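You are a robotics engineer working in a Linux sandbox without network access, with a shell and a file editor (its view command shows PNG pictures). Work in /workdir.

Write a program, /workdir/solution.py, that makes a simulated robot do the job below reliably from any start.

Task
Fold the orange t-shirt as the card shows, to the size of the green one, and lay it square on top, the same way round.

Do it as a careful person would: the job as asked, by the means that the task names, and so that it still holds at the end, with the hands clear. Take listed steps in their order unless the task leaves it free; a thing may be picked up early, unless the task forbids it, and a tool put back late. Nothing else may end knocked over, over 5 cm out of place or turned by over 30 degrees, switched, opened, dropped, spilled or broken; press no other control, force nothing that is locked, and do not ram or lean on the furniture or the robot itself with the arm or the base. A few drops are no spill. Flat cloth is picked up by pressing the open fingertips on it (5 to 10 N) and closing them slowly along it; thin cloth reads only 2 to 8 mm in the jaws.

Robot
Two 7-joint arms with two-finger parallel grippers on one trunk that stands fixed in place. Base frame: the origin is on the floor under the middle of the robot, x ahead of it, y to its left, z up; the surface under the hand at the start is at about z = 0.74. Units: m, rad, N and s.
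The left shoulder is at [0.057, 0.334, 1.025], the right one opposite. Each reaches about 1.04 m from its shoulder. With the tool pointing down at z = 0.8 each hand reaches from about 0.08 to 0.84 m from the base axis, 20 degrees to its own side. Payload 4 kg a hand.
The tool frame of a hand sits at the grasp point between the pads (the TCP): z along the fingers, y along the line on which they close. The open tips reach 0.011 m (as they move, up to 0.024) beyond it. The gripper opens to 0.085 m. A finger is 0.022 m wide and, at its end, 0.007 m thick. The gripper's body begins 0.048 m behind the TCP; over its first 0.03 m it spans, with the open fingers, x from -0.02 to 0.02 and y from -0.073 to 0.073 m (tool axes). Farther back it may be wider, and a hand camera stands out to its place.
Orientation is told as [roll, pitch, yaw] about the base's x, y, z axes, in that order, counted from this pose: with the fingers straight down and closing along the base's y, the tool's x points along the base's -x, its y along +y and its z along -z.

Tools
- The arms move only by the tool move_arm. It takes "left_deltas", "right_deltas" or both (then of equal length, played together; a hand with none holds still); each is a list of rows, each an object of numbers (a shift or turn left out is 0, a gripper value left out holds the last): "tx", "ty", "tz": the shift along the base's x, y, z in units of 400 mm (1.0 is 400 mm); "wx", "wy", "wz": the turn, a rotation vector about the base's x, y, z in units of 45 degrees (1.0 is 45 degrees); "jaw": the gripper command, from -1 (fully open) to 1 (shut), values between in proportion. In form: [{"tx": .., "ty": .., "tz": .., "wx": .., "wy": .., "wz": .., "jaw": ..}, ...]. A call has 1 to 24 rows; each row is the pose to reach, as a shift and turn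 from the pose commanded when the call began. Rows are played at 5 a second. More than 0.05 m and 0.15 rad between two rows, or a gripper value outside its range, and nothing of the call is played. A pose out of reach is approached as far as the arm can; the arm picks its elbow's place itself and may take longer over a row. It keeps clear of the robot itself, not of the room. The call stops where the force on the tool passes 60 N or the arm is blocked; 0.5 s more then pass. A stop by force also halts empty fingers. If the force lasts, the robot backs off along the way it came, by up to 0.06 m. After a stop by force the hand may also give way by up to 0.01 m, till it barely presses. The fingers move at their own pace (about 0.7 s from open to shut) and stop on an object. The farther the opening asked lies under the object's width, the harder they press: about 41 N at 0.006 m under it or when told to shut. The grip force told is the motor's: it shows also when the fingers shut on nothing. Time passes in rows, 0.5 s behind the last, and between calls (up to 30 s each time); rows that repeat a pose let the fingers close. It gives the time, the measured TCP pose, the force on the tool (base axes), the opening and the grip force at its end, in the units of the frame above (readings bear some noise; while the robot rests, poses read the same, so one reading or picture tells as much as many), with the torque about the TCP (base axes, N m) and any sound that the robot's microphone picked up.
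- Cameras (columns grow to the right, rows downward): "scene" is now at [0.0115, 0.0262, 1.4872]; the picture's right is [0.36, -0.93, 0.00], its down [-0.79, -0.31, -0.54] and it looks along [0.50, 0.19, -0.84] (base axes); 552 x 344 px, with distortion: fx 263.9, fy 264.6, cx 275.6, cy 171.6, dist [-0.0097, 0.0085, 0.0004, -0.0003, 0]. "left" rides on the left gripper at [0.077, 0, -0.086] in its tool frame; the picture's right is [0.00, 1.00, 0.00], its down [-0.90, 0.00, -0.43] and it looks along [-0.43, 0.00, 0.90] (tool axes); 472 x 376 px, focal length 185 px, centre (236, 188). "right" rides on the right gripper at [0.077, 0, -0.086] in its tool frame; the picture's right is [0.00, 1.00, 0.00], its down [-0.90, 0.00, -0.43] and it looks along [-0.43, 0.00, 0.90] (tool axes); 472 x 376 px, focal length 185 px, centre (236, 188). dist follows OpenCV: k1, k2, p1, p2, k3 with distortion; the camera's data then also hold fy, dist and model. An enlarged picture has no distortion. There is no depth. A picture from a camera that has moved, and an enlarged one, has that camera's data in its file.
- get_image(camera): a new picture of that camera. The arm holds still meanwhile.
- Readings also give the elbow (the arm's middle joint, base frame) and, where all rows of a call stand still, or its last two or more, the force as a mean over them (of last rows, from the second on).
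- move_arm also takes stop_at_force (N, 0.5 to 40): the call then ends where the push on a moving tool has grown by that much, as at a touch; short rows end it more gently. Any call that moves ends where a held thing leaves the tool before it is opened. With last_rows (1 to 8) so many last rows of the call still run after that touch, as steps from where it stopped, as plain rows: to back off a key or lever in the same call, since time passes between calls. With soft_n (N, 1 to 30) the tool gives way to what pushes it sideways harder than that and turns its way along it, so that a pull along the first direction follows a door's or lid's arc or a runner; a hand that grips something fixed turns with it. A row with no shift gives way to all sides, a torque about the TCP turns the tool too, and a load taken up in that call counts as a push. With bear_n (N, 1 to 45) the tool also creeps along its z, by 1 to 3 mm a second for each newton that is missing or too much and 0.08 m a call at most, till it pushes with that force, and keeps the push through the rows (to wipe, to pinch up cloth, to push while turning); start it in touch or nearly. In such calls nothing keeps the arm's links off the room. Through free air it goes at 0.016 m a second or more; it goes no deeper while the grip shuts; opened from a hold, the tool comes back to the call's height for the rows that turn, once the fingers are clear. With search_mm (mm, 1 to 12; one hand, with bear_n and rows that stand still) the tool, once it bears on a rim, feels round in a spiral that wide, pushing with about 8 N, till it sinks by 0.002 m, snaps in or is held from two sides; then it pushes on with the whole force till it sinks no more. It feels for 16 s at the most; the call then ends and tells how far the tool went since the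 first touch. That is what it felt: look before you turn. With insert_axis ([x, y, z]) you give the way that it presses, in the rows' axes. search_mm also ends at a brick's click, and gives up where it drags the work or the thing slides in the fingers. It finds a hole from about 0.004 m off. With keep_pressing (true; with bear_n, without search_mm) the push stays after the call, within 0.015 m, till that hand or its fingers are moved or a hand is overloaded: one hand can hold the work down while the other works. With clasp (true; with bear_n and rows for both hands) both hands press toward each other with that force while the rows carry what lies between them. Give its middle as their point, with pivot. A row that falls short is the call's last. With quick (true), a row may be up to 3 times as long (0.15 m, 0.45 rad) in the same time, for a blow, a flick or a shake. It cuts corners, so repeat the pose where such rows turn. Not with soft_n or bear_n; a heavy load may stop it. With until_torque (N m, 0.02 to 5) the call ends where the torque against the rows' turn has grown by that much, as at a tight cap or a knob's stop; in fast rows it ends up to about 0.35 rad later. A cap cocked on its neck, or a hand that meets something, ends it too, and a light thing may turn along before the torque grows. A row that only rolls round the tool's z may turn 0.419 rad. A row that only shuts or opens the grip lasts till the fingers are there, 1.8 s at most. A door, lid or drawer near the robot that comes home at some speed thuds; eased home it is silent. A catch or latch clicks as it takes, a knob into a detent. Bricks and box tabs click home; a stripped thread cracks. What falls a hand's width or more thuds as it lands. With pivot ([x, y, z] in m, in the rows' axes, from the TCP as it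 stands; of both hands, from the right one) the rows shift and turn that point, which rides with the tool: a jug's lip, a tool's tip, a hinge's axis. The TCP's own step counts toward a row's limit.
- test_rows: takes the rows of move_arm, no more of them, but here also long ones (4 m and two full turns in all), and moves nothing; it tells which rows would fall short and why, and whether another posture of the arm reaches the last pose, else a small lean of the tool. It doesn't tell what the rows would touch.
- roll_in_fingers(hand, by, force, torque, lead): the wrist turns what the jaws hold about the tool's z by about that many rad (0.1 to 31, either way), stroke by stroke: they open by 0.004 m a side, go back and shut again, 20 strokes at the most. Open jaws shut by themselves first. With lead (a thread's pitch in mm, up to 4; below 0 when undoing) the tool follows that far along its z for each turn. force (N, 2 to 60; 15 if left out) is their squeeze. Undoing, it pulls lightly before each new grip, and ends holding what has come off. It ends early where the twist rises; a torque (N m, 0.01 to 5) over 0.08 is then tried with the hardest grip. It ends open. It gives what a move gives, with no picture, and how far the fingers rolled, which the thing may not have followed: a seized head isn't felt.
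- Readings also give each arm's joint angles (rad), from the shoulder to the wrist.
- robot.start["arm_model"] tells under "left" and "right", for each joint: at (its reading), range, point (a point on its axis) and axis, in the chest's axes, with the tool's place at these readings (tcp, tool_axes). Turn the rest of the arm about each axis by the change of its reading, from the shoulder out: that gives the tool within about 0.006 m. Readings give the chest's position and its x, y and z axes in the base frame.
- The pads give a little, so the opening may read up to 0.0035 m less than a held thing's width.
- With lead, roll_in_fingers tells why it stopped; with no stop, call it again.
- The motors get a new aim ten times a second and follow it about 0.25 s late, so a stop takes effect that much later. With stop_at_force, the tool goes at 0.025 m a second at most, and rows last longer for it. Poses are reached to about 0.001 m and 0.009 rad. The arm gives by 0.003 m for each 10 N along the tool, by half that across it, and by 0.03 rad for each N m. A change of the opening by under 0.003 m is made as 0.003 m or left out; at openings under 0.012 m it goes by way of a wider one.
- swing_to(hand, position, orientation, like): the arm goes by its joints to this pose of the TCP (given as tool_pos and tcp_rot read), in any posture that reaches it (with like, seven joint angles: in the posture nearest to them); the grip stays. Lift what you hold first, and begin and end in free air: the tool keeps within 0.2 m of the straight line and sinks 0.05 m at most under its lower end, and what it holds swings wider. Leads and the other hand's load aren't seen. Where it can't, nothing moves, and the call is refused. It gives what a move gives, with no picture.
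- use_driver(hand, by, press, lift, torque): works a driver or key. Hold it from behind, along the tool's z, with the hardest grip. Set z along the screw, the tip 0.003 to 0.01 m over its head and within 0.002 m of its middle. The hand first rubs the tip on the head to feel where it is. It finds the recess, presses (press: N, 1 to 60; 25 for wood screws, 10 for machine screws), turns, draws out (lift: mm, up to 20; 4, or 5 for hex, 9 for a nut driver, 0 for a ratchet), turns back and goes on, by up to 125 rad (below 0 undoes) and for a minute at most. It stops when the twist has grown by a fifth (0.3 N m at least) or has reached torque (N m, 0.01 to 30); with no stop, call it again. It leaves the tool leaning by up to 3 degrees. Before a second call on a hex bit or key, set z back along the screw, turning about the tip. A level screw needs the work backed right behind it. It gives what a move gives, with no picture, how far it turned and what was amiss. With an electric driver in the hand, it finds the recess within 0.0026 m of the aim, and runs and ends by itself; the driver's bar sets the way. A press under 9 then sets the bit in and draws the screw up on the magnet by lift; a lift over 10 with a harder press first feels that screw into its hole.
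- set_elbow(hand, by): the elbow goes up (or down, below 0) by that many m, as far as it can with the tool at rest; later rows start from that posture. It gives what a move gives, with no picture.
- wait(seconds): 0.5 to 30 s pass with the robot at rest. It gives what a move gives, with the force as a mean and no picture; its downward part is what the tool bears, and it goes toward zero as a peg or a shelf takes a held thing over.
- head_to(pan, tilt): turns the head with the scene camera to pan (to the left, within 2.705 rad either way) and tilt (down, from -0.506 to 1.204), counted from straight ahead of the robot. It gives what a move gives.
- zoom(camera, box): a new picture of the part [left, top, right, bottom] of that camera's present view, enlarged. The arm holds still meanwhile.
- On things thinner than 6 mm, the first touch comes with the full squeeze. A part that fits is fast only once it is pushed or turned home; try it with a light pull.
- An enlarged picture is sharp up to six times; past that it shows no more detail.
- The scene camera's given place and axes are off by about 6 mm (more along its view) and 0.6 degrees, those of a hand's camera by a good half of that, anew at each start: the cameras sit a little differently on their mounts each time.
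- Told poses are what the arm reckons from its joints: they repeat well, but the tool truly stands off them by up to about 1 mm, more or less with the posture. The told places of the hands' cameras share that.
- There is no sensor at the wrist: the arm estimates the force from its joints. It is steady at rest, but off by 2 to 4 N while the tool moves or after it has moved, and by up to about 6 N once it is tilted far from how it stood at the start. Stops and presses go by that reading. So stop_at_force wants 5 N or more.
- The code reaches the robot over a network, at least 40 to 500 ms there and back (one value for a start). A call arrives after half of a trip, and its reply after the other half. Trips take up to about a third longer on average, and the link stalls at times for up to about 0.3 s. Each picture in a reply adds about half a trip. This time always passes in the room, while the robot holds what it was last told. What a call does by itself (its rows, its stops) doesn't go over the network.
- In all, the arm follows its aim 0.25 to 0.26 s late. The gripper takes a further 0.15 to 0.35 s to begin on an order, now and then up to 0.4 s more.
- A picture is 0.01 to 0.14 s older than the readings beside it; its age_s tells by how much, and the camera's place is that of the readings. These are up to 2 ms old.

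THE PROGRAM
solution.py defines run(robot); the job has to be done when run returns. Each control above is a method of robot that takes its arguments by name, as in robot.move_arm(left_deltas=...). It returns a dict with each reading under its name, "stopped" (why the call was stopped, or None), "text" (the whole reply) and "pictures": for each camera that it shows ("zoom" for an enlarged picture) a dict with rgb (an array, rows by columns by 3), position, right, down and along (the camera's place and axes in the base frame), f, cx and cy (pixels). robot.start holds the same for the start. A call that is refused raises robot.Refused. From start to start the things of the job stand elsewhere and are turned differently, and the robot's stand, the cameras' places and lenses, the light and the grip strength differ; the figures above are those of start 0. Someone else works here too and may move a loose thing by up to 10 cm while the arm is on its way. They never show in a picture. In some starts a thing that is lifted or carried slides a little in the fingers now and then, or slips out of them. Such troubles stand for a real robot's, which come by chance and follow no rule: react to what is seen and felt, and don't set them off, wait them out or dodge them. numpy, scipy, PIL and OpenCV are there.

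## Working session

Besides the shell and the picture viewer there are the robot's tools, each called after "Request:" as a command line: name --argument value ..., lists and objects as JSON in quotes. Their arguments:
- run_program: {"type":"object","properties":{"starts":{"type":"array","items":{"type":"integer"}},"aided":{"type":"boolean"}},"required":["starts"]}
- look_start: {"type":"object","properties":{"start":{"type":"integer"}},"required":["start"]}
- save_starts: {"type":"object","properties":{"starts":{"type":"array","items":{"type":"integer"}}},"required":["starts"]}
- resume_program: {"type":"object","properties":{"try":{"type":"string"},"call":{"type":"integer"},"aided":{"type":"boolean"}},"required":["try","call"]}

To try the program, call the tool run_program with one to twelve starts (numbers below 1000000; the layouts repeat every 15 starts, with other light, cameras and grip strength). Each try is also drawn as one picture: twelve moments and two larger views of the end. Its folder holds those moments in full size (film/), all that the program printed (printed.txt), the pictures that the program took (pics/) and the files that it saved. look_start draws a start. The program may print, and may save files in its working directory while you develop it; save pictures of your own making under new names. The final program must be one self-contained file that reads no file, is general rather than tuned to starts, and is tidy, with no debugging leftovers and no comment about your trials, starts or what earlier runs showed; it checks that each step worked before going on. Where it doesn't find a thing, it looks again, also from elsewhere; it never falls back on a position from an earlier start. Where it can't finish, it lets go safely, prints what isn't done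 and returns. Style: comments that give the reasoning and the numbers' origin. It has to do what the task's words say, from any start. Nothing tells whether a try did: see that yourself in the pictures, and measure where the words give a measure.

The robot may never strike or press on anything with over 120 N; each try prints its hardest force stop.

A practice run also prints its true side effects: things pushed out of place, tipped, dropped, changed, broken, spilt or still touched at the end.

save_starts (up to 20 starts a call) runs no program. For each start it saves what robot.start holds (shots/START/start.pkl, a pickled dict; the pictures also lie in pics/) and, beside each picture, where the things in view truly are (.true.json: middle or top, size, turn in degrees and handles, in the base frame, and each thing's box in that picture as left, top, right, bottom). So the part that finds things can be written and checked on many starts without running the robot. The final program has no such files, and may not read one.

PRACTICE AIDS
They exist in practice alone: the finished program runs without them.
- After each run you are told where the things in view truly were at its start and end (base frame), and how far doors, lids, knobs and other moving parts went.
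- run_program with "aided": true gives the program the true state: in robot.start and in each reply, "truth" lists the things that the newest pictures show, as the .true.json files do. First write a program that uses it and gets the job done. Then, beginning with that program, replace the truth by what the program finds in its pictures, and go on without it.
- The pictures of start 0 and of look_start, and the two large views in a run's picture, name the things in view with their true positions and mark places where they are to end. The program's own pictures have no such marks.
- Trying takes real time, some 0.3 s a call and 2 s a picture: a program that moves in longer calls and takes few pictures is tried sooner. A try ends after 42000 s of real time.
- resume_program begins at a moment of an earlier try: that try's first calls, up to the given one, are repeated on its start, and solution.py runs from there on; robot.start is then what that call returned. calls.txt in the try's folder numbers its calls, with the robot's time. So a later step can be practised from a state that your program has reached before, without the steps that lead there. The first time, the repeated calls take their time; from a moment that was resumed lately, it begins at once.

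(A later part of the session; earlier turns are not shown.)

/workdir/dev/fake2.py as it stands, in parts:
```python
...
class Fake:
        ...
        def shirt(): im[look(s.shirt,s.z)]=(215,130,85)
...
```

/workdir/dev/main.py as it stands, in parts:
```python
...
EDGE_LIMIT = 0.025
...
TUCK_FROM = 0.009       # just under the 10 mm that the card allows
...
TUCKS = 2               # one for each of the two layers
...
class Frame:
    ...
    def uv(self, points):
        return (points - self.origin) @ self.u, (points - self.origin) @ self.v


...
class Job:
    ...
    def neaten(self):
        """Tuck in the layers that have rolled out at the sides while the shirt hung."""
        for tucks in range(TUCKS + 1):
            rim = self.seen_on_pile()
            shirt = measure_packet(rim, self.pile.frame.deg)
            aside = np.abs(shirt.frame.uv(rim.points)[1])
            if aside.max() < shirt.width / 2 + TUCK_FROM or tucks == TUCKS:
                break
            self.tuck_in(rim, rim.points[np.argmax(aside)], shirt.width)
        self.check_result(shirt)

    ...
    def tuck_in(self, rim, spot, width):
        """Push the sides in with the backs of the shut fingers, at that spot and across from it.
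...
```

View /tmp/a.png

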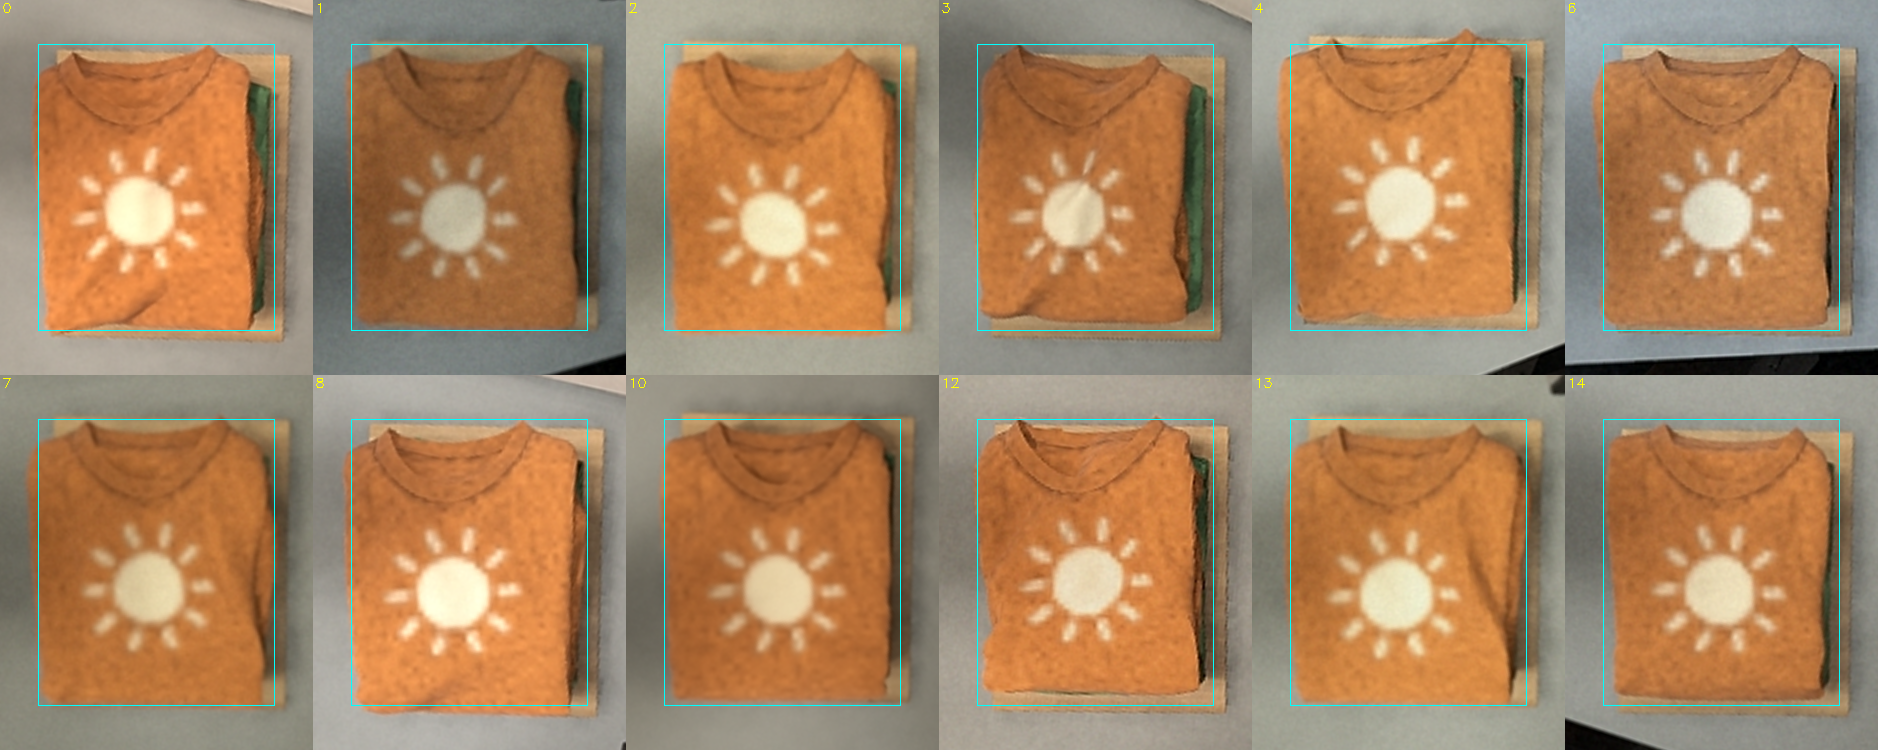

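```bash
cd /workdir/dev; cmp main_029.py ../solution.py && echo fallback-in-place; cmp main.py main_037.py && echo same; sed -n 1,82p main.py; python -m pyflakes main.py 2>&1 | head; awk 'length>120' main.py
```

```text
fallback-in-place
same
"""Fold the orange t-shirt as the card shows and lay it square on the green one.

The card's steps: 1 face down (as the shirt lies), 2 sides and sleeves in, 3 hem up to the
collar, 4 turn over, on the pile. Every fold is made with both hands, so that its line comes out
straight. Between folds the shirt is slid over the table to where both hands reach the next edge.
Each step starts from a new picture and is checked by the grip and by the next picture.

Lengths are in m and angles in degrees, in the base frame, unless a name says otherwise.
"""
import re
from dataclasses import dataclass, replace

import cv2
import numpy as np
from scipy.optimize import least_squares
from scipy.spatial import cKDTree
from scipy.spatial.transform import Rotation

# ---- The robot, from its description.
HANDS = {"left": 1, "right": -1}    # each hand's side, as the sign of y
TABLE = 0.74
FULL_OPENING = 0.085
TIP = 0.024                         # closed fingertips beyond the TCP
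FINGER = 0.007                      # a fingertip's thickness
WRIST = 0.3335                      # wrist centre behind the fingertips (arm model)
SHOULDER = np.array([0.06, 0.333, 1.025])
NEAREST, FARTHEST = 0.247, 0.72     # shoulder to wrist, at the two ends of the elbow's range
FINGERS_DOWN = Rotation.from_matrix(np.diag([-1.0, 1.0, -1.0]))
ELBOW_UP = [-0.2, 0.6, -0.7, 1.6, 0.4, 1.2]     # joints 1 to 6, all far from their ends
HEAD_TILT = 1.05                    # rad; puts the middle of the table mid-picture

# ---- What the task calls neat.
EDGE_LIMIT = 0.025
STICK_OUT_LIMIT = 0.015
MISFOLD = 0.04          # the two limits together: a size off by more can't come right any more
ROUNDS = 7              # looks per step: it takes up to four, which leaves three for mishaps

# ---- Pinching. The jaws close across an edge, the outer finger just off it, to scoop up every ply.
PINCH_FORCE = 7         # N; the middle of the 5 to 10 that flat cloth wants
DRAG_FORCE = 5          # N; the least push that stands out from the error of the force reading
FEEL_FORCE = 10         # N; well over that error, so that the hand doesn't stop short in free air
PILE_GIVE = 0.006       # how far a fingertip sinks into folded shirts under that push
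OPENING = 0.03          # a bite that fills the pads and leaves only a short stub to lay flat
SLEEVE_OPENING = 0.04   # a sleeve's pointed tip needs a deeper bite
FOLD_OPENING = 0.044    # and so does the thick fold, with room for the outer finger to clear it
OFF_EDGE = 0.003        # about the error of a seen edge
HALF_BITE = 0.003       # half the thickness of bunched cloth in the jaws
JAW_STEP = 0.0033       # just over the least step that the jaws make
LAST_GAP = 0.013        # under 12 mm they make no small steps, so from here they shut in one
HELD = 0.001            # cloth reads 2 mm or more in the jaws, nothing reads 0
APART = 20              # sideways lean that keeps two hands' cameras off each other

# ---- Folding. Cloth doesn't crease but rounds over, and the bend uses up length: the line that an
# edge is mirrored in lies outside the finished edge by about half of what is stacked there.
NEAR_BEND = 0.010
FAR_BEND = 0.013        # the second side goes over the first one's sleeve
HEM_BEND = 0.015
HEM_TAPER = 0.026       # the short flap at the hem springs back, and has to hide under the collar half
SLEEVE_TAPER = 0.008    # what each side rolls out again at the shoulder while the shirt hangs
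HEM_GRIP = 0.72         # share of the half width: a finger's width in from the rolled sides

# ---- Turning over.
FOLD_GRIP = 0.83        # share of the half width: at the corners, so that neither droops
ALL_PLIES = 0.0055      # between the 7 to 8 mm of the whole fold in the jaws and the 4 of its upper half
FOLD_LEAN = 10          # sets the inner finger 7 mm up, on the pressed layers, the outer on the table
CLEARANCE = 0.026       # of the hanging collar over the pile; the bite adds as much again
LAY_BEYOND = 0.048      # the hands come back by 0.03 before the sinking collar touches; the rest is drawn
LAY_HEIGHT = 0.031      # of the fingertips over the pile: just clear of the layers, which else pucker
LAY_INSIDE = 0.065      # the deepest bite and the cloth below it: up to there the hands don't drag
LAY_LEAN = -25          # back toward the robot, which lengthens the reach at the pile's far edge
IN_PLACE = 0.003        # about what the hand cameras can tell
DRAW = 0.015            # the most between two looks; about the slack in the cloth behind a hand
DRAWS = 5               # two take up that slack, two draw the shirt home, and one is to spare

# ---- Tucking in what sticks out at the sides.
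TUCK_FROM = 0.009       # just under the 10 mm that the card allows
TUCK_PAST = 0.015       # a rolled edge gives by about its own thickness before it slides
TUCK_LEAN = 8           # keeps the wrists apart, and the fingertips still nearly level
TUCKS = 2               # one for each of the two layers


class Trouble(Exception):
python3.13: No module named pyflakes
```

```bash
cd /workdir/dev; python - <<'E'
s=open('main.py').read()
def rep(a,b):
    global s
    assert s.count(a)==1,a
    s=s.replace(a,b)
rep("""            if aside.max() < shirt.width / 2 + TUCK_FROM or tucks == TUCKS:
""","""            astray = abs(self.pile.frame.uv(rim.middle)[1]) > EDGE_LIMIT    # a tuck would only crumple it
            if aside.max() < shirt.width / 2 + TUCK_FROM or astray or tucks == TUCKS:
""")
rep("# the hands come back by 0.03 before the sinking collar touches; the rest is drawn","# the hands' way back until the sinking collar touches, and 0.015 to draw it by")
rep("Each step starts from a new picture and is checked by the grip and by the next picture.",
    "Each step starts from a new picture and is checked by the grip and by the next picture. At the\nend, whatever sticks out at the sides is tucked in.")
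open('main.py','w').write(s)
import random; print(random.sample(range(2000,1000000),12))
E
cp main.py main_038.py; cp main.py ../solution.py; sed -n '/    def neaten/,/^def run/p' main.py; grep -n -i 'trial\|start [0-9]\|earlier\|debug\|open(' main.py; tail -12 fake2.py
```

```text
[626532, 305537, 871151, 409992, 584173, 313910, 700773, 655189, 410891, 748961, 759479, 869777]
    def neaten(self):
        """Tuck in the layers that have rolled out at the sides while the shirt hung."""
        for tucks in range(TUCKS + 1):
            rim = self.seen_on_pile()
            shirt = measure_packet(rim, self.pile.frame.deg)
            aside = np.abs(shirt.frame.uv(rim.points)[1])
            astray = abs(self.pile.frame.uv(rim.middle)[1]) > EDGE_LIMIT    # a tuck would only crumple it
            if aside.max() < shirt.width / 2 + TUCK_FROM or astray or tucks == TUCKS:
                break
            self.tuck_in(rim, rim.points[np.argmax(aside)], shirt.width)
        self.check_result(shirt)

    def seen_on_pile(self):
        """The laid shirt's outline. Each side is taken from the camera over it, which sees both layers."""
        middle = self.pile.frame.at(self.pile.length / 2, 0)
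        halves = []
        for hand, view in self.views_from_above(middle, HANDS).items():
            rim = view.outline("orange", middle, 0.22, self.pile_top + ON_PILE)
            if rim is None:
                raise Trouble("the shirt isn't on the pile")
            halves.append(rim.points[HANDS[hand] * self.pile.frame.uv(rim.points)[1] > 0])
        points = np.concatenate(halves)
        return Outline(points[np.argsort(heading((points - middle).T))], np.ones(len(points), bool), True)

    def tuck_in(self, rim, spot, width):
        """Push the sides in with the backs of the shut fingers, at that spot and across from it.

        One hand alone would shove the shirt; two, ending evenly about the pile's middle, centre it.
        """
        pile = self.pile.frame
        u = pile.uv(spot)[0]
        level = self.pile_top + 0.002   # any lower, the fingers would shove the pile as well
        down, push = {}, {}
        for hand, side in HANDS.items():
            clear = np.max(side * pile.uv(rim.points)[1]) + 0.015   # as far off the cloth as a look may err
            outside, inside = (
                in_reach(hand, Pose(pile.at(u, side * (v + FINGER), level), pile.deg + 180 * side,
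                                    TUCK_LEAN * side * pile.v, 0.0), pile.u).raised_by_lean()
                for v in (clear, width / 2 - TUCK_PAST))
            down[hand] = [outside.moved(up(0.08)), outside]
            push[hand] = [inside, inside, outside, outside.moved(up(0.04))]
        self.arms.move(down)
        self.arms.move(push, step=0.008)    # 0.04 m/s: the cloth slides and isn't flicked

    def check_result(self, shirt):
        pile = self.pile
        corners = [(along, side) for along in (0, 1) for side in (-0.5, 0.5)]
        off = max(np.abs(np.array(pile.frame.uv(shirt.frame.at(along * shirt.length, side * shirt.width)))
                         - [along * pile.length, side * pile.width]).max() for along, side in corners)
        report = (f"{shirt.length:.3f} x {shirt.width:.3f} m on a pile of {pile.length:.3f} x {pile.width:.3f}, "
                  f"edges within {off:.3f}, {shirt.stick_out:.3f} sticks out")
        if not shirt.has_size_of(pile, EDGE_LIMIT) or off > EDGE_LIMIT or shirt.stick_out > STICK_OUT_LIMIT:
            raise Trouble(report)
        print(f"folded and on the pile: {report}")


def run(robot):
        g=mask(put(PK,s.po,s.pd)); im[look(g,.78)]=(95,135,100); im[look(cv2.erode(g,np.ones((70,70)))&s.tex,.786)]=(200,200,200)
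        if s.z>.78: shirt()
        return dict(p,rgb=np.uint8(np.clip(cv2.GaussianBlur(im,(0,0),.7)+s.rng.normal(size=im.shape)*2,0,255)))
    def get_image(s,camera): return dict(s.tick(.5,'image '+camera),pictures={camera:s.draw(camera,*s.cam(camera))})
    def zoom(s,camera,box):
        p,(W,H)=s.cam(camera); assert 0<=box[0]<box[2]<=W and 0<=box[1]<box[3]<=H,box; json.dumps(box); k=W/(box[2]-box[0])
        p.update(f=p['f']*k,cx=(p['cx']-box[0])*k,cy=(p['cy']-box[1])*k)
        return dict(s.tick(.5,'zoom'),pictures={'zoom':s.draw(camera,p,(W,H))})
if __name__=='__main__':
    os.chdir('/tmp'); ev=eval(os.environ.get('EV','{}'))
    for n in sys.argv[2:]:
        f=Fake(int(n),ev); t=time.time(); runpy.run_path(sys.argv[1])['run'](f); print(n,'calls',f.n,'t',round(f.st['time']),'pinches',f.npinch,'cpu',round(time.time()-t))
```

Request:
run_program --starts '[626532,305537,871151,409992,584173,313910,700773,655189,410891,748961,759479,869777]'

```text
start 626532: the program ran to its end; ended at 202 s after 107 calls; force stops 0; side effects: none; picture: runs/038_start626532/film.png
truly, at the start (base frame, m): orange t-shirt middle [0.53, 0.116, 0.742], its own corners (two of the hem, then the upper outer ends) [[0.711, -0.104, 0.742], [0.379, -0.126, 0.742], [0.27, 0.214, 0.743], [0.774, 0.248, 0.743]], the middle of its top edge [0.516, 0.318, 0.742], 100% lying open; folded green t-shirt middle [0.455, -0.347, 0.78], turned -82.0 degrees; folded blue t-shirt middle [0.455, -0.338, 0.759], turned -84.0 degrees; pile board middle [0.452, -0.344, 0.744], turned -83.0 degrees
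truly, at the end (base frame, m): orange t-shirt middle [0.44, -0.346, 0.804], its own corners (two of the hem, then the upper outer ends) [[0.524, -0.295, 0.808], [0.538, -0.38, 0.8], [0.466, -0.291, 0.804], [0.487, -0.391, 0.802]], the middle of its top edge [0.551, -0.319, 0.794], 26% lying open; folded green t-shirt middle [0.455, -0.347, 0.78], turned -81.0 degrees; folded blue t-shirt middle [0.455, -0.338, 0.759], turned -84.0 degrees; pile board middle [0.452, -0.344, 0.744], turned -83.0 degrees; folding card middle [0.777, -0.362, 0.873], turned -88.0 degrees
folded and on the pile: 0.231 x 0.178 m on a pile of 0.220 x 0.180, edges within 0.011, 0.007 sticks out

start 305537: the program ran to its end; ended at 175 s after 102 calls; force stops 0; side effects: none; picture: runs/038_start305537/film.png
truly, at the start (base frame, m): orange t-shirt middle [0.58, 0.203, 0.742], its own corners (two of the hem, then the upper outer ends) [[0.408, 0.431, 0.742], [0.74, 0.44, 0.742], [0.836, 0.096, 0.743], [0.331, 0.082, 0.743]], the middle of its top edge [0.586, 0.001, 0.742], 100% lying open; folded green t-shirt middle [0.486, -0.223, 0.78], turned -106.0 degrees; folded blue t-shirt middle [0.484, -0.22, 0.759], turned -109.0 degrees; pile board middle [0.484, -0.22, 0.744], turned -107.0 degrees
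truly, at the end (base frame, m): orange t-shirt middle [0.474, -0.218, 0.805], its own corners (two of the hem, then the upper outer ends) [[0.579, -0.207, 0.813], [0.558, -0.286, 0.796], [0.513, -0.173, 0.802], [0.5, -0.27, 0.811]], the middle of its top edge [0.577, -0.249, 0.795], 25% lying open; folded green t-shirt middle [0.486, -0.223, 0.78], turned -106.0 degrees; folded blue t-shirt middle [0.484, -0.22, 0.759], turned -109.0 degrees; pile board middle [0.484, -0.22, 0.744], turned -107.0 degrees; folding card middle [0.86, -0.255, 0.873], turned -94.0 degrees
folded and on the pile: 0.229 x 0.170 m on a pile of 0.218 x 0.178, edges within 0.010, 0.008 sticks out

start 871151: the program ran to its end; ended at 188 s after 109 calls; force stops 0; side effects: none; picture: runs/038_start871151/film.png
truly, at the start (base frame, m): orange t-shirt middle [0.53, 0.166, 0.742], its own corners (two of the hem, then the upper outer ends) [[0.694, -0.068, 0.742], [0.361, -0.064, 0.742], [0.279, 0.284, 0.743], [0.784, 0.278, 0.743]], the middle of its top edge [0.532, 0.369, 0.742], 100% lying open; folded green t-shirt middle [0.44, -0.262, 0.78], turned -96.0 degrees; folded blue t-shirt middle [0.439, -0.264, 0.759], turned -99.0 degrees; pile board middle [0.438, -0.258, 0.744], turned -98.0 degrees
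truly, at the end (base frame, m): orange t-shirt middle [0.429, -0.261, 0.804], its own corners (two of the hem, then the upper outer ends) [[0.531, -0.221, 0.801], [0.504, -0.314, 0.796], [0.469, -0.213, 0.815], [0.461, -0.304, 0.809]], the middle of its top edge [0.549, -0.279, 0.792], 28% lying open; folded green t-shirt middle [0.44, -0.262, 0.78], turned -96.0 degrees; folded blue t-shirt middle [0.439, -0.264, 0.759], turned -99.0 degrees; pile board middle [0.438, -0.258, 0.744], turned -98.0 degrees; folding card middle [0.754, -0.308, 0.873], turned -90.0 degrees
folded and on the pile: 0.237 x 0.184 m on a pile of 0.221 x 0.180, edges within 0.010, 0.007 sticks out

start 409992: the program ran to its end; ended at 201 s after 110 calls; force stops 0; side effects: none; picture: runs/038_start409992/film.png
truly, at the start (base frame, m): orange t-shirt middle [0.53, 0.116, 0.742], its own corners (two of the hem, then the upper outer ends) [[0.711, -0.104, 0.742], [0.379, -0.126, 0.742], [0.27, 0.214, 0.743], [0.774, 0.247, 0.743]], the middle of its top edge [0.516, 0.318, 0.742], 100% lying open; folded green t-shirt middle [0.455, -0.347, 0.78], turned -82.0 degrees; folded blue t-shirt middle [0.455, -0.338, 0.759], turned -84.0 degrees; pile board middle [0.452, -0.344, 0.744], turned -83.0 degrees; folding card middle [0.777, -0.362, 0.873], turned -89.0 degrees
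truly, at the end (base frame, m): orange t-shirt middle [0.442, -0.347, 0.804], its own corners (two of the hem, then the upper outer ends) [[0.528, -0.309, 0.811], [0.546, -0.365, 0.81], [0.46, -0.296, 0.804], [0.476, -0.403, 0.809]], the middle of its top edge [0.547, -0.317, 0.795], 25% lying open; folded green t-shirt middle [0.455, -0.347, 0.78], turned -82.0 degrees; folded blue t-shirt middle [0.455, -0.338, 0.759], turned -84.0 degrees; pile board middle [0.452, -0.344, 0.744], turned -83.0 degrees; folding card middle [0.777, -0.362, 0.873], turned -89.0 degrees
folded and on the pile: 0.230 x 0.163 m on a pile of 0.220 x 0.179, edges within 0.009, 0.003 sticks out

start 584173: the program ran to its end; ended at 188 s after 103 calls; force stops 0; side effects: none; picture: runs/038_start584173/film.png
truly, at the start (base frame, m): orange t-shirt middle [0.53, 0.116, 0.742], its own corners (two of the hem, then the upper outer ends) [[0.697, -0.116, 0.742], [0.364, -0.116, 0.742], [0.278, 0.231, 0.743], [0.782, 0.231, 0.743]], the middle of its top edge [0.53, 0.319, 0.742], 100% lying open; folded green t-shirt middle [0.496, -0.359, 0.78], turned -103.0 degrees; folded blue t-shirt middle [0.495, -0.358, 0.759], turned -105.0 degrees; pile board middle [0.494, -0.355, 0.744], turned -104.0 degrees
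truly, at the end (base frame, m): orange t-shirt middle [0.486, -0.353, 0.804], its own corners (two of the hem, then the upper outer ends) [[0.599, -0.346, 0.798], [0.571, -0.42, 0.8], [0.524, -0.314, 0.803], [0.502, -0.415, 0.805]], the middle of its top edge [0.599, -0.364, 0.798], 26% lying open; folded green t-shirt middle [0.496, -0.359, 0.78], turned -103.0 degrees; folded blue t-shirt middle [0.495, -0.358, 0.759], turned -105.0 degrees; pile board middle [0.494, -0.355, 0.744], turned -104.0 degrees; folding card middle [0.809, -0.366, 0.873], turned -98.0 degrees
folded and on the pile: 0.229 x 0.175 m on a pile of 0.221 x 0.180, edges within 0.014, 0.008 sticks out

start 313910: the program ran to its end; ended at 192 s after 105 calls; force stops 0; side effects: none; picture: runs/038_start313910/film.png
truly, at the start (base frame, m): orange t-shirt middle [0.53, 0.116, 0.742], its own corners (two of the hem, then the upper outer ends) [[0.697, -0.115, 0.742], [0.364, -0.116, 0.742], [0.277, 0.23, 0.743], [0.782, 0.232, 0.743]], the middle of its top edge [0.529, 0.319, 0.742], 100% lying open; folded green t-shirt middle [0.417, -0.373, 0.78], turned -101.0 degrees; folded blue t-shirt middle [0.415, -0.373, 0.759], turned -104.0 degrees; pile board middle [0.414, -0.369, 0.744], turned -102.0 degrees
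truly, at the end (base frame, m): orange t-shirt middle [0.406, -0.368, 0.804], its own corners (two of the hem, then the upper outer ends) [[0.51, -0.348, 0.797], [0.481, -0.426, 0.795], [0.451, -0.322, 0.81], [0.433, -0.421, 0.803]], the middle of its top edge [0.521, -0.395, 0.792], 27% lying open; folded green t-shirt middle [0.417, -0.373, 0.78], turned -101.0 degrees; folded blue t-shirt middle [0.415, -0.373, 0.759], turned -104.0 degrees; pile board middle [0.414, -0.369, 0.744], turned -102.0 degrees
folded and on the pile: 0.233 x 0.183 m on a pile of 0.221 x 0.180, edges within 0.008, 0.006 sticks out

start 700773: the program ran to its end; ended at 195 s after 110 calls; force stops 0; side effects: none; picture: runs/038_start700773/film.png
truly, at the start (base frame, m): orange t-shirt middle [0.529, 0.104, 0.742], its own corners (two of the hem, then the upper outer ends) [[0.387, 0.351, 0.742], [0.719, 0.317, 0.742], [0.769, -0.036, 0.743], [0.266, 0.015, 0.743]], the middle of its top edge [0.509, -0.098, 0.742], 100% lying open; folded green t-shirt middle [0.474, -0.307, 0.78], turned -63.0 degrees; folded blue t-shirt middle [0.471, -0.308, 0.759], turned -66.0 degrees; pile board middle [0.47, -0.305, 0.744], turned -64.0 degrees
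truly, at the end (base frame, m): orange t-shirt middle [0.455, -0.313, 0.804], its own corners (two of the hem, then the upper outer ends) [[0.542, -0.225, 0.802], [0.567, -0.294, 0.803], [0.446, -0.249, 0.801], [0.5, -0.336, 0.803]], the middle of its top edge [0.549, -0.253, 0.797], 25% lying open; folded green t-shirt middle [0.474, -0.307, 0.78], turned -63.0 degrees; folded blue t-shirt middle [0.471, -0.308, 0.759], turned -66.0 degrees; pile board middle [0.47, -0.305, 0.744], turned -64.0 degrees; folding card middle [0.777, -0.351, 0.873], turned -87.0 degrees
folded and on the pile: 0.231 x 0.164 m on a pile of 0.218 x 0.179, edges within 0.010, 0.004 sticks out

start 655189: the program ran to its end; ended at 186 s after 102 calls; force stops 0; side effects: none; picture: runs/038_start655189/film.png
truly, at the start (base frame, m): orange t-shirt middle [0.53, 0.166, 0.742], its own corners (two of the hem, then the upper outer ends) [[0.712, -0.054, 0.742], [0.379, -0.077, 0.742], [0.27, 0.263, 0.743], [0.774, 0.298, 0.743]], the middle of its top edge [0.516, 0.368, 0.742], 100% lying open; folded green t-shirt middle [0.415, -0.25, 0.78], turned -112.0 degrees; folded blue t-shirt middle [0.414, -0.242, 0.759], turned -115.0 degrees; pile board middle [0.414, -0.246, 0.744], turned -113.0 degrees
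truly, at the end (base frame, m): orange t-shirt middle [0.404, -0.242, 0.804], its own corners (two of the hem, then the upper outer ends) [[0.506, -0.245, 0.806], [0.472, -0.313, 0.801], [0.459, -0.205, 0.805], [0.411, -0.295, 0.807]], the middle of its top edge [0.514, -0.286, 0.792], 27% lying open; folded green t-shirt middle [0.415, -0.25, 0.78], turned -112.0 degrees; folded blue t-shirt middle [0.414, -0.242, 0.759], turned -115.0 degrees; pile board middle [0.414, -0.246, 0.744], turned -113.0 degrees; folding card middle [0.778, -0.317, 0.873], turned -82.0 degrees
folded and on the pile: 0.232 x 0.173 m on a pile of 0.221 x 0.179, edges within 0.008, 0.004 sticks out

start 410891: the program ran to its end; ended at 211 s after 113 calls; force stops 0; side effects: none; picture: runs/038_start410891/film.png
truly, at the start (base frame, m): orange t-shirt middle [0.53, 0.166, 0.742], its own corners (two of the hem, then the upper outer ends) [[0.694, -0.067, 0.742], [0.361, -0.064, 0.742], [0.279, 0.284, 0.743], [0.784, 0.278, 0.743]], the middle of its top edge [0.532, 0.369, 0.742], 100% lying open; folded green t-shirt middle [0.44, -0.262, 0.78], turned -96.0 degrees; folded blue t-shirt middle [0.439, -0.264, 0.759], turned -99.0 degrees; pile board middle [0.438, -0.258, 0.744], turned -98.0 degrees
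truly, at the end (base frame, m): orange t-shirt middle [0.424, -0.26, 0.804], its own corners (two of the hem, then the upper outer ends) [[0.525, -0.225, 0.806], [0.516, -0.301, 0.797], [0.461, -0.223, 0.805], [0.446, -0.32, 0.808]], the middle of its top edge [0.537, -0.28, 0.792], 27% lying open; folded green t-shirt middle [0.44, -0.262, 0.78], turned -96.0 degrees; folded blue t-shirt middle [0.439, -0.264, 0.759], turned -99.0 degrees; pile board middle [0.438, -0.258, 0.744], turned -98.0 degrees; folding card middle [0.754, -0.308, 0.873], turned -90.0 degrees
folded and on the pile: 0.233 x 0.176 m on a pile of 0.221 x 0.180, edges within 0.012, 0.008 sticks out

start 748961: the program ran to its end; ended at 230 s after 107 calls; force stops 0; side effects: none; picture: runs/038_start748961/film.png
truly, at the start (base frame, m): orange t-shirt middle [0.53, 0.166, 0.742], its own corners (two of the hem, then the upper outer ends) [[0.694, -0.067, 0.742], [0.361, -0.064, 0.742], [0.279, 0.284, 0.743], [0.784, 0.278, 0.743]], the middle of its top edge [0.532, 0.369, 0.742], 100% lying open; folded green t-shirt middle [0.44, -0.262, 0.78], turned -96.0 degrees; folded blue t-shirt middle [0.439, -0.264, 0.759], turned -99.0 degrees; pile board middle [0.438, -0.258, 0.744], turned -98.0 degrees; folding card middle [0.754, -0.308, 0.873], turned -90.0 degrees
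truly, at the end (base frame, m): orange t-shirt middle [0.425, -0.259, 0.805], its own corners (two of the hem, then the upper outer ends) [[0.536, -0.215, 0.795], [0.512, -0.316, 0.807], [0.468, -0.208, 0.815], [0.452, -0.307, 0.812]], the middle of its top edge [0.539, -0.273, 0.792], 26% lying open; folded green t-shirt middle [0.44, -0.262, 0.78], turned -96.0 degrees; folded blue t-shirt middle [0.439, -0.264, 0.759], turned -99.0 degrees; pile board middle [0.438, -0.258, 0.744], turned -98.0 degrees; folding card middle [0.754, -0.308, 0.873], turned -90.0 degrees
folded and on the pile: 0.231 x 0.174 m on a pile of 0.222 x 0.181, edges within 0.012, 0.005 sticks out

start 759479: the program ran to its end; ended at 211 s after 107 calls; force stops 0; side effects: none; picture: runs/038_start759479/film.png
truly, at the start (base frame, m): orange t-shirt middle [0.53, 0.103, 0.742], its own corners (two of the hem, then the upper outer ends) [[0.383, 0.348, 0.742], [0.715, 0.321, 0.742], [0.772, -0.032, 0.743], [0.269, 0.01, 0.743]], the middle of its top edge [0.513, -0.098, 0.742], 100% lying open; folded green t-shirt middle [0.41, -0.3, 0.78], turned -72.0 degrees; folded blue t-shirt middle [0.408, -0.294, 0.759], turned -74.0 degrees; pile board middle [0.407, -0.298, 0.744], turned -73.0 degrees
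truly, at the end (base frame, m): orange t-shirt middle [0.399, -0.302, 0.804], its own corners (two of the hem, then the upper outer ends) [[0.483, -0.228, 0.803], [0.507, -0.299, 0.796], [0.42, -0.24, 0.801], [0.451, -0.34, 0.809]], the middle of its top edge [0.506, -0.274, 0.793], 26% lying open; folded green t-shirt middle [0.41, -0.3, 0.78], turned -72.0 degrees; folded blue t-shirt middle [0.408, -0.294, 0.759], turned -74.0 degrees; pile board middle [0.407, -0.298, 0.744], turned -73.0 degrees; folding card middle [0.763, -0.371, 0.873], turned -84.0 degrees
folded and on the pile: 0.231 x 0.176 m on a pile of 0.219 x 0.178, edges within 0.009, 0.006 sticks out

start 869777: the program ran to its end; ended at 188 s after 102 calls; force stops 0; side effects: none; picture: runs/038_start869777/film.png
truly, at the start (base frame, m): orange t-shirt middle [0.58, 0.203, 0.742], its own corners (two of the hem, then the upper outer ends) [[0.408, 0.431, 0.742], [0.74, 0.44, 0.742], [0.836, 0.096, 0.743], [0.331, 0.082, 0.743]], the middle of its top edge [0.586, 0.001, 0.742], 100% lying open; folded green t-shirt middle [0.486, -0.223, 0.78], turned -106.0 degrees; folded blue t-shirt middle [0.484, -0.22, 0.759], turned -109.0 degrees; pile board middle [0.484, -0.22, 0.744], turned -107.0 degrees
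truly, at the end (base frame, m): orange t-shirt middle [0.478, -0.223, 0.804], its own corners (two of the hem, then the upper outer ends) [[0.597, -0.212, 0.793], [0.563, -0.291, 0.8], [0.516, -0.171, 0.801], [0.496, -0.268, 0.809]], the middle of its top edge [0.582, -0.256, 0.792], 26% lying open; folded green t-shirt middle [0.486, -0.223, 0.78], turned -106.0 degrees; folded blue t-shirt middle [0.484, -0.22, 0.759], turned -109.0 degrees; pile board middle [0.484, -0.22, 0.744], turned -107.0 degrees; folding card middle [0.86, -0.255, 0.873], turned -94.0 degrees
folded and on the pile: 0.225 x 0.174 m on a pile of 0.219 x 0.178, edges within 0.008, 0.009 sticks out
```

```bash
cd /workdir/dev; cat > truth_038.txt <<'E'
626532 0.455 -0.347 -81.5 0.551 -0.319 0.44 -0.346
305537 0.486 -0.223 -106 0.577 -0.249 0.474 -0.218
871151 0.44 -0.262 -96 0.549 -0.279 0.429 -0.261
409992 0.455 -0.347 -82 0.547 -0.317 0.442 -0.347
584173 0.496 -0.359 -103 0.599 -0.364 0.486 -0.353
313910 0.417 -0.373 -101 0.521 -0.395 0.406 -0.368
700773 0.474 -0.307 -63 0.549 -0.253 0.455 -0.313
655189 0.415 -0.25 -112 0.514 -0.286 0.404 -0.242
410891 0.44 -0.262 -96 0.537 -0.28 0.424 -0.26
748961 0.44 -0.262 -96 0.539 -0.273 0.425 -0.259
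759479 0.41 -0.3 -72 0.506 -0.274 0.399 -0.302
869777 0.486 -0.223 -106 0.582 -0.256 0.478 -0.223
E
python rep2.py 038; grep -c . ../runs/038_start*/printed.txt; grep -h 'trying' ../runs/038_start*/printed.txt; cmp ../solution.py main_038.py && cmp ../solution.py ../runs/038_start869777/solution.py && echo final-in-place
```

```text
626532 neck [99, 14] mid [-15, 3] | u [-118, 111] v [-93, 102] box [230, 195] LW [229, 184] out 7 ang 2.3 fill 0.88
305537 neck [95, 0] mid [-13, 1] | u [-117, 107] v [-89, 101] box [223, 190] LW [223, 178] out 8 ang 2.3 fill 0.89
871151 neck [110, -6] mid [-11, 0] | u [-117, 119] v [-97, 99] box [236, 196] LW [233, 190] out 3 ang -0.6 fill 0.92
409992 neck [95, 17] mid [-13, 2] | u [-116, 115] v [-85, 95] box [231, 181] LW [228, 171] out 3 ang 2.3 fill 0.88
584173 neck [101, 18] mid [-11, 4] | u [-116, 114] v [-89, 105] box [230, 194] LW [226, 180] out 8 ang 2.1 fill 0.86
313910 neck [106, -2] mid [-12, 3] | u [-115, 117] v [-93, 101] box [232, 194] LW [231, 188] out 3 ang -0.1 fill 0.91
700773 neck [91, 14] mid [-20, 3] | u [-122, 107] v [-83, 93] box [229, 176] LW [228, 167] out 5 ang 1.7 fill 0.91
655189 neck [105, 4] mid [-13, 3] | u [-117, 115] v [-86, 99] box [232, 184] LW [229, 180] out 2 ang 1.5 fill 0.92
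410891 neck [98, -8] mid [-16, 0] | u [-125, 111] v [-93, 95] box [235, 188] LW [232, 180] out 4 ang 0.9 fill 0.90
748961 neck [100, -1] mid [-15, 1] | u [-118, 112] v [-90, 101] box [230, 191] LW [231, 182] out 4 ang 3.0 fill 0.91
759479 neck [99, -5] mid [-11, 1] | u [-118, 111] v [-90, 94] box [229, 184] LW [228, 178] out 3 ang 1.4 fill 0.91
869777 neck [101, -5] mid [-8, -2] | u [-110, 113] v [-96, 91] box [223, 187] LW [222, 177] out 6 ang 0.8 fill 0.91
../runs/038_start305537/printed.txt:1
../runs/038_start313910/printed.txt:1
../runs/038_start409992/printed.txt:1
../runs/038_start410891/printed.txt:1
../runs/038_start584173/printed.txt:1
../runs/038_start626532/printed.txt:1
../runs/038_start655189/printed.txt:1
../runs/038_start700773/printed.txt:1
../runs/038_start748961/printed.txt:1
../runs/038_start759479/printed.txt:1
../runs/038_start869777/printed.txt:1
../runs/038_start871151/printed.txt:1
final-in-place
```

View /tmp/a.png

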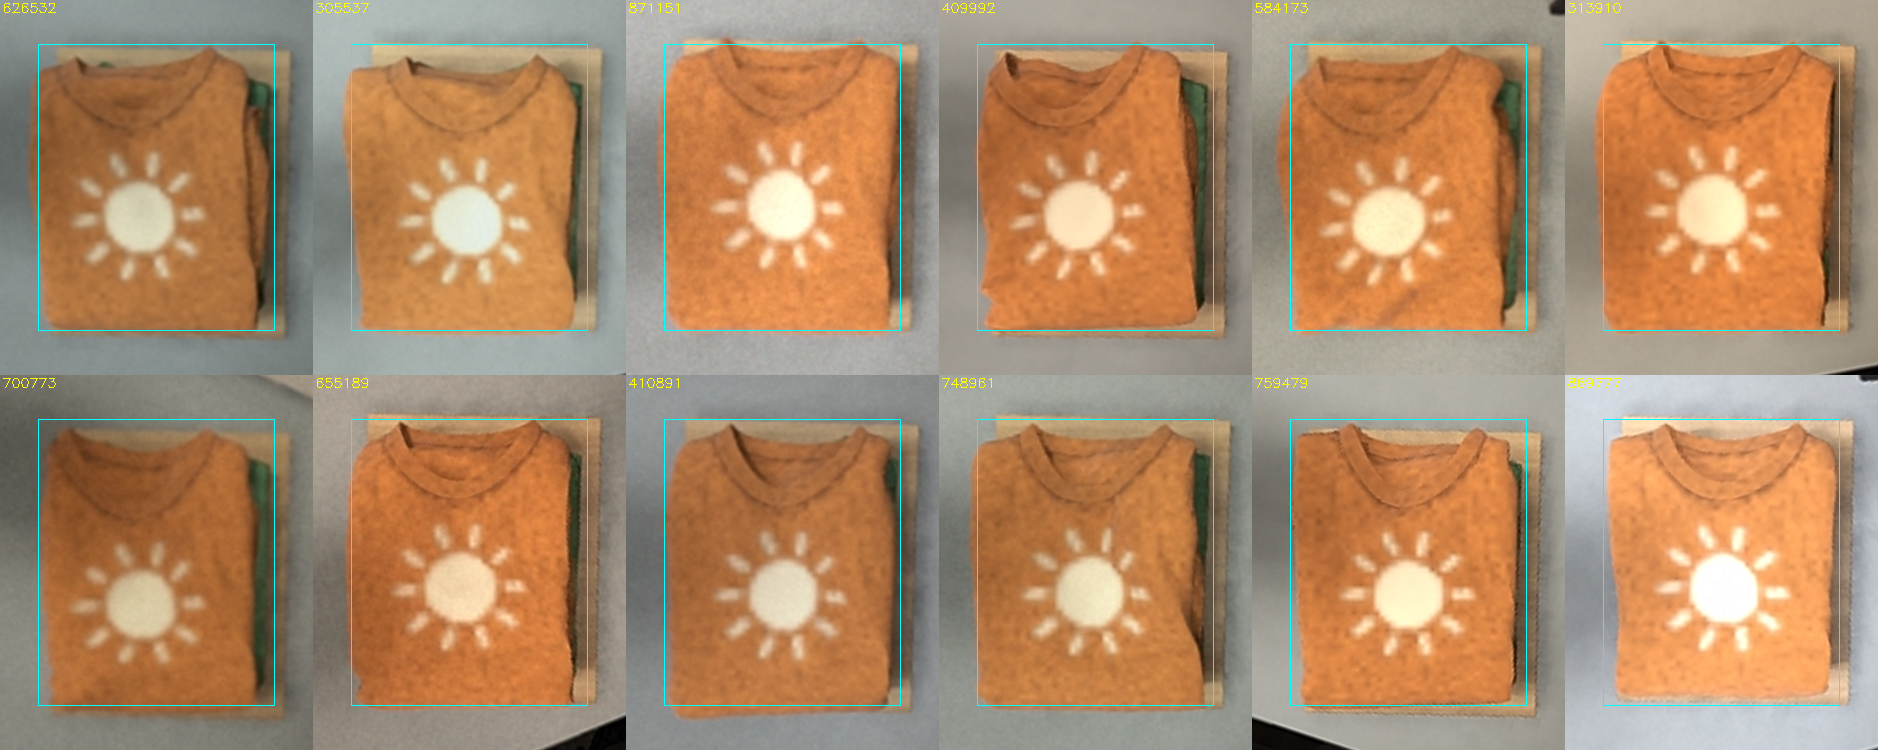

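View /workdir/runs/038_start584173/film.png

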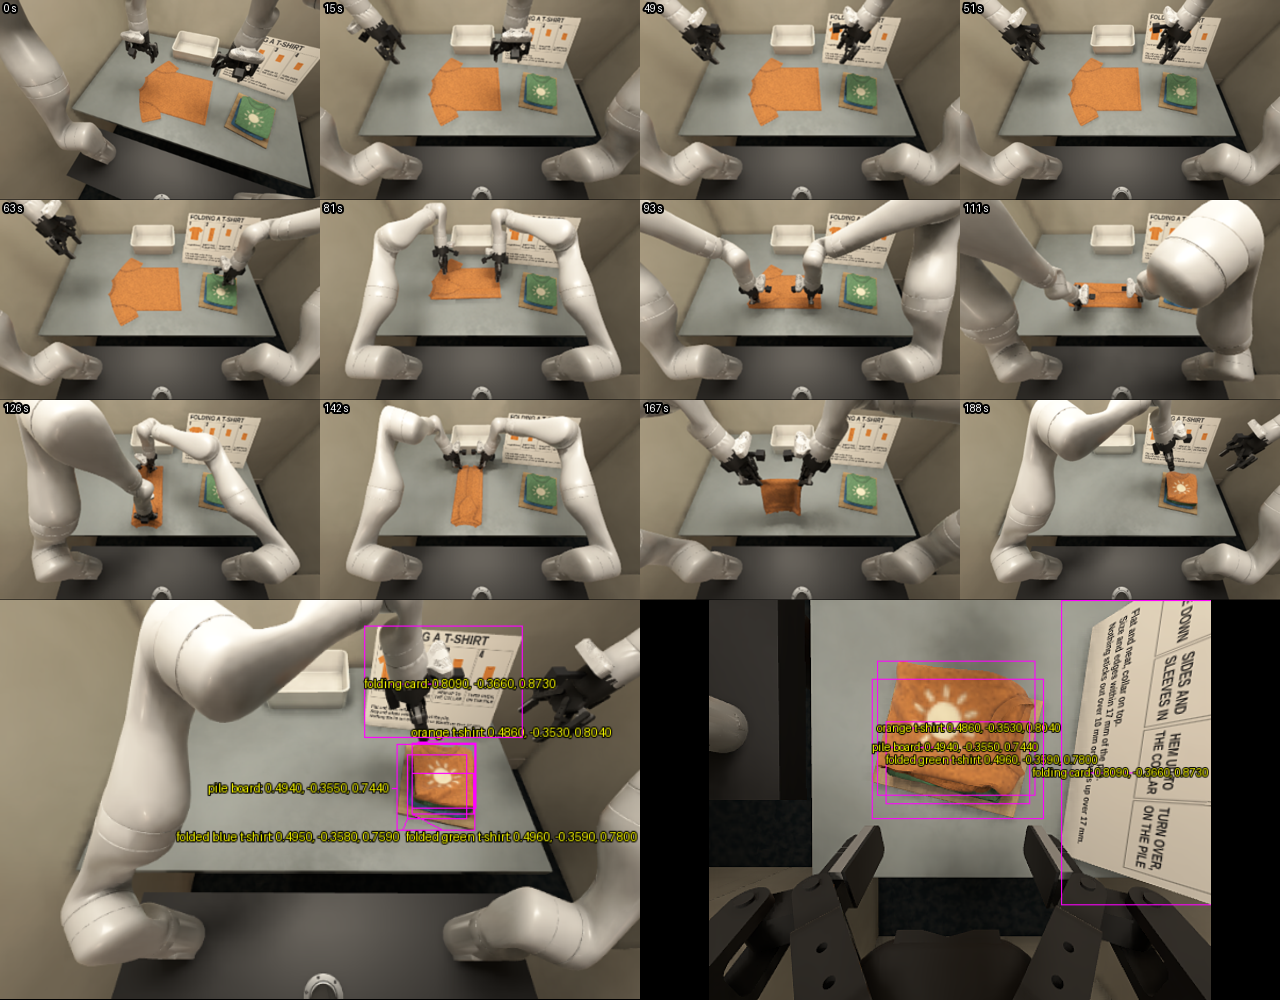

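```bash
cd /workdir/dev; python - <<'E'
s=open('main.py').read()
def rep(a,b):
    global s
    assert s.count(a)==1,a
    s=s.replace(a,b)
rep("NEAR_BEND = 0.010","NEAR_BEND = 0.011")
rep("FAR_BEND = 0.013 ","FAR_BEND = 0.014 ")
rep("TUCK_PAST = 0.015 ","TUCK_PAST = 0.013 ")
rep("self.tuck_in(rim, rim.points[np.argmax(aside)], shirt.width)",
    "# A shirt that is narrower than the pile is to get no narrower.\n            self.tuck_in(rim, rim.points[np.argmax(aside)], max(shirt.width, self.pile.width))")
open('main.py','w').write(s)
import random; print([random.randrange(200,66000)*15+r for r in (0,1,6,7,8,9,10,3,12,13,5,14)])
E
python -c "import main" && cp main.py main_039.py && cp main.py ../solution.py; diff main_038.py main.py; for n in 626532 305537 871151 409992 584173 313910 700773 655189 410891 748961 759479 869777; do echo -n "$n:$(ls ../runs/038_start$n/pics/*_left.png | wc -l) "; done
```

```text
[635640, 223456, 370581, 986227, 336878, 443289, 770110, 796968, 987612, 33403, 759080, 427709]
56,57c56,57
< NEAR_BEND = 0.010
< FAR_BEND = 0.013        # the second side goes over the first one's sleeve
---
> NEAR_BEND = 0.011
> FAR_BEND = 0.014        # the second side goes over the first one's sleeve
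78c78
< TUCK_PAST = 0.015       # a rolled edge gives by about its own thickness before it slides
---
> TUCK_PAST = 0.013       # a rolled edge gives by about its own thickness before it slides
1087c1087,1088
<             self.tuck_in(rim, rim.points[np.argmax(aside)], shirt.width)
---
>             # A shirt that is narrower than the pile is to get no narrower.
>             self.tuck_in(rim, rim.points[np.argmax(aside)], max(shirt.width, self.pile.width))
626532:14 305537:13 871151:15 409992:15 584173:13 313910:14 700773:15 655189:13 410891:16 748961:14 759479:14 869777:13 
```

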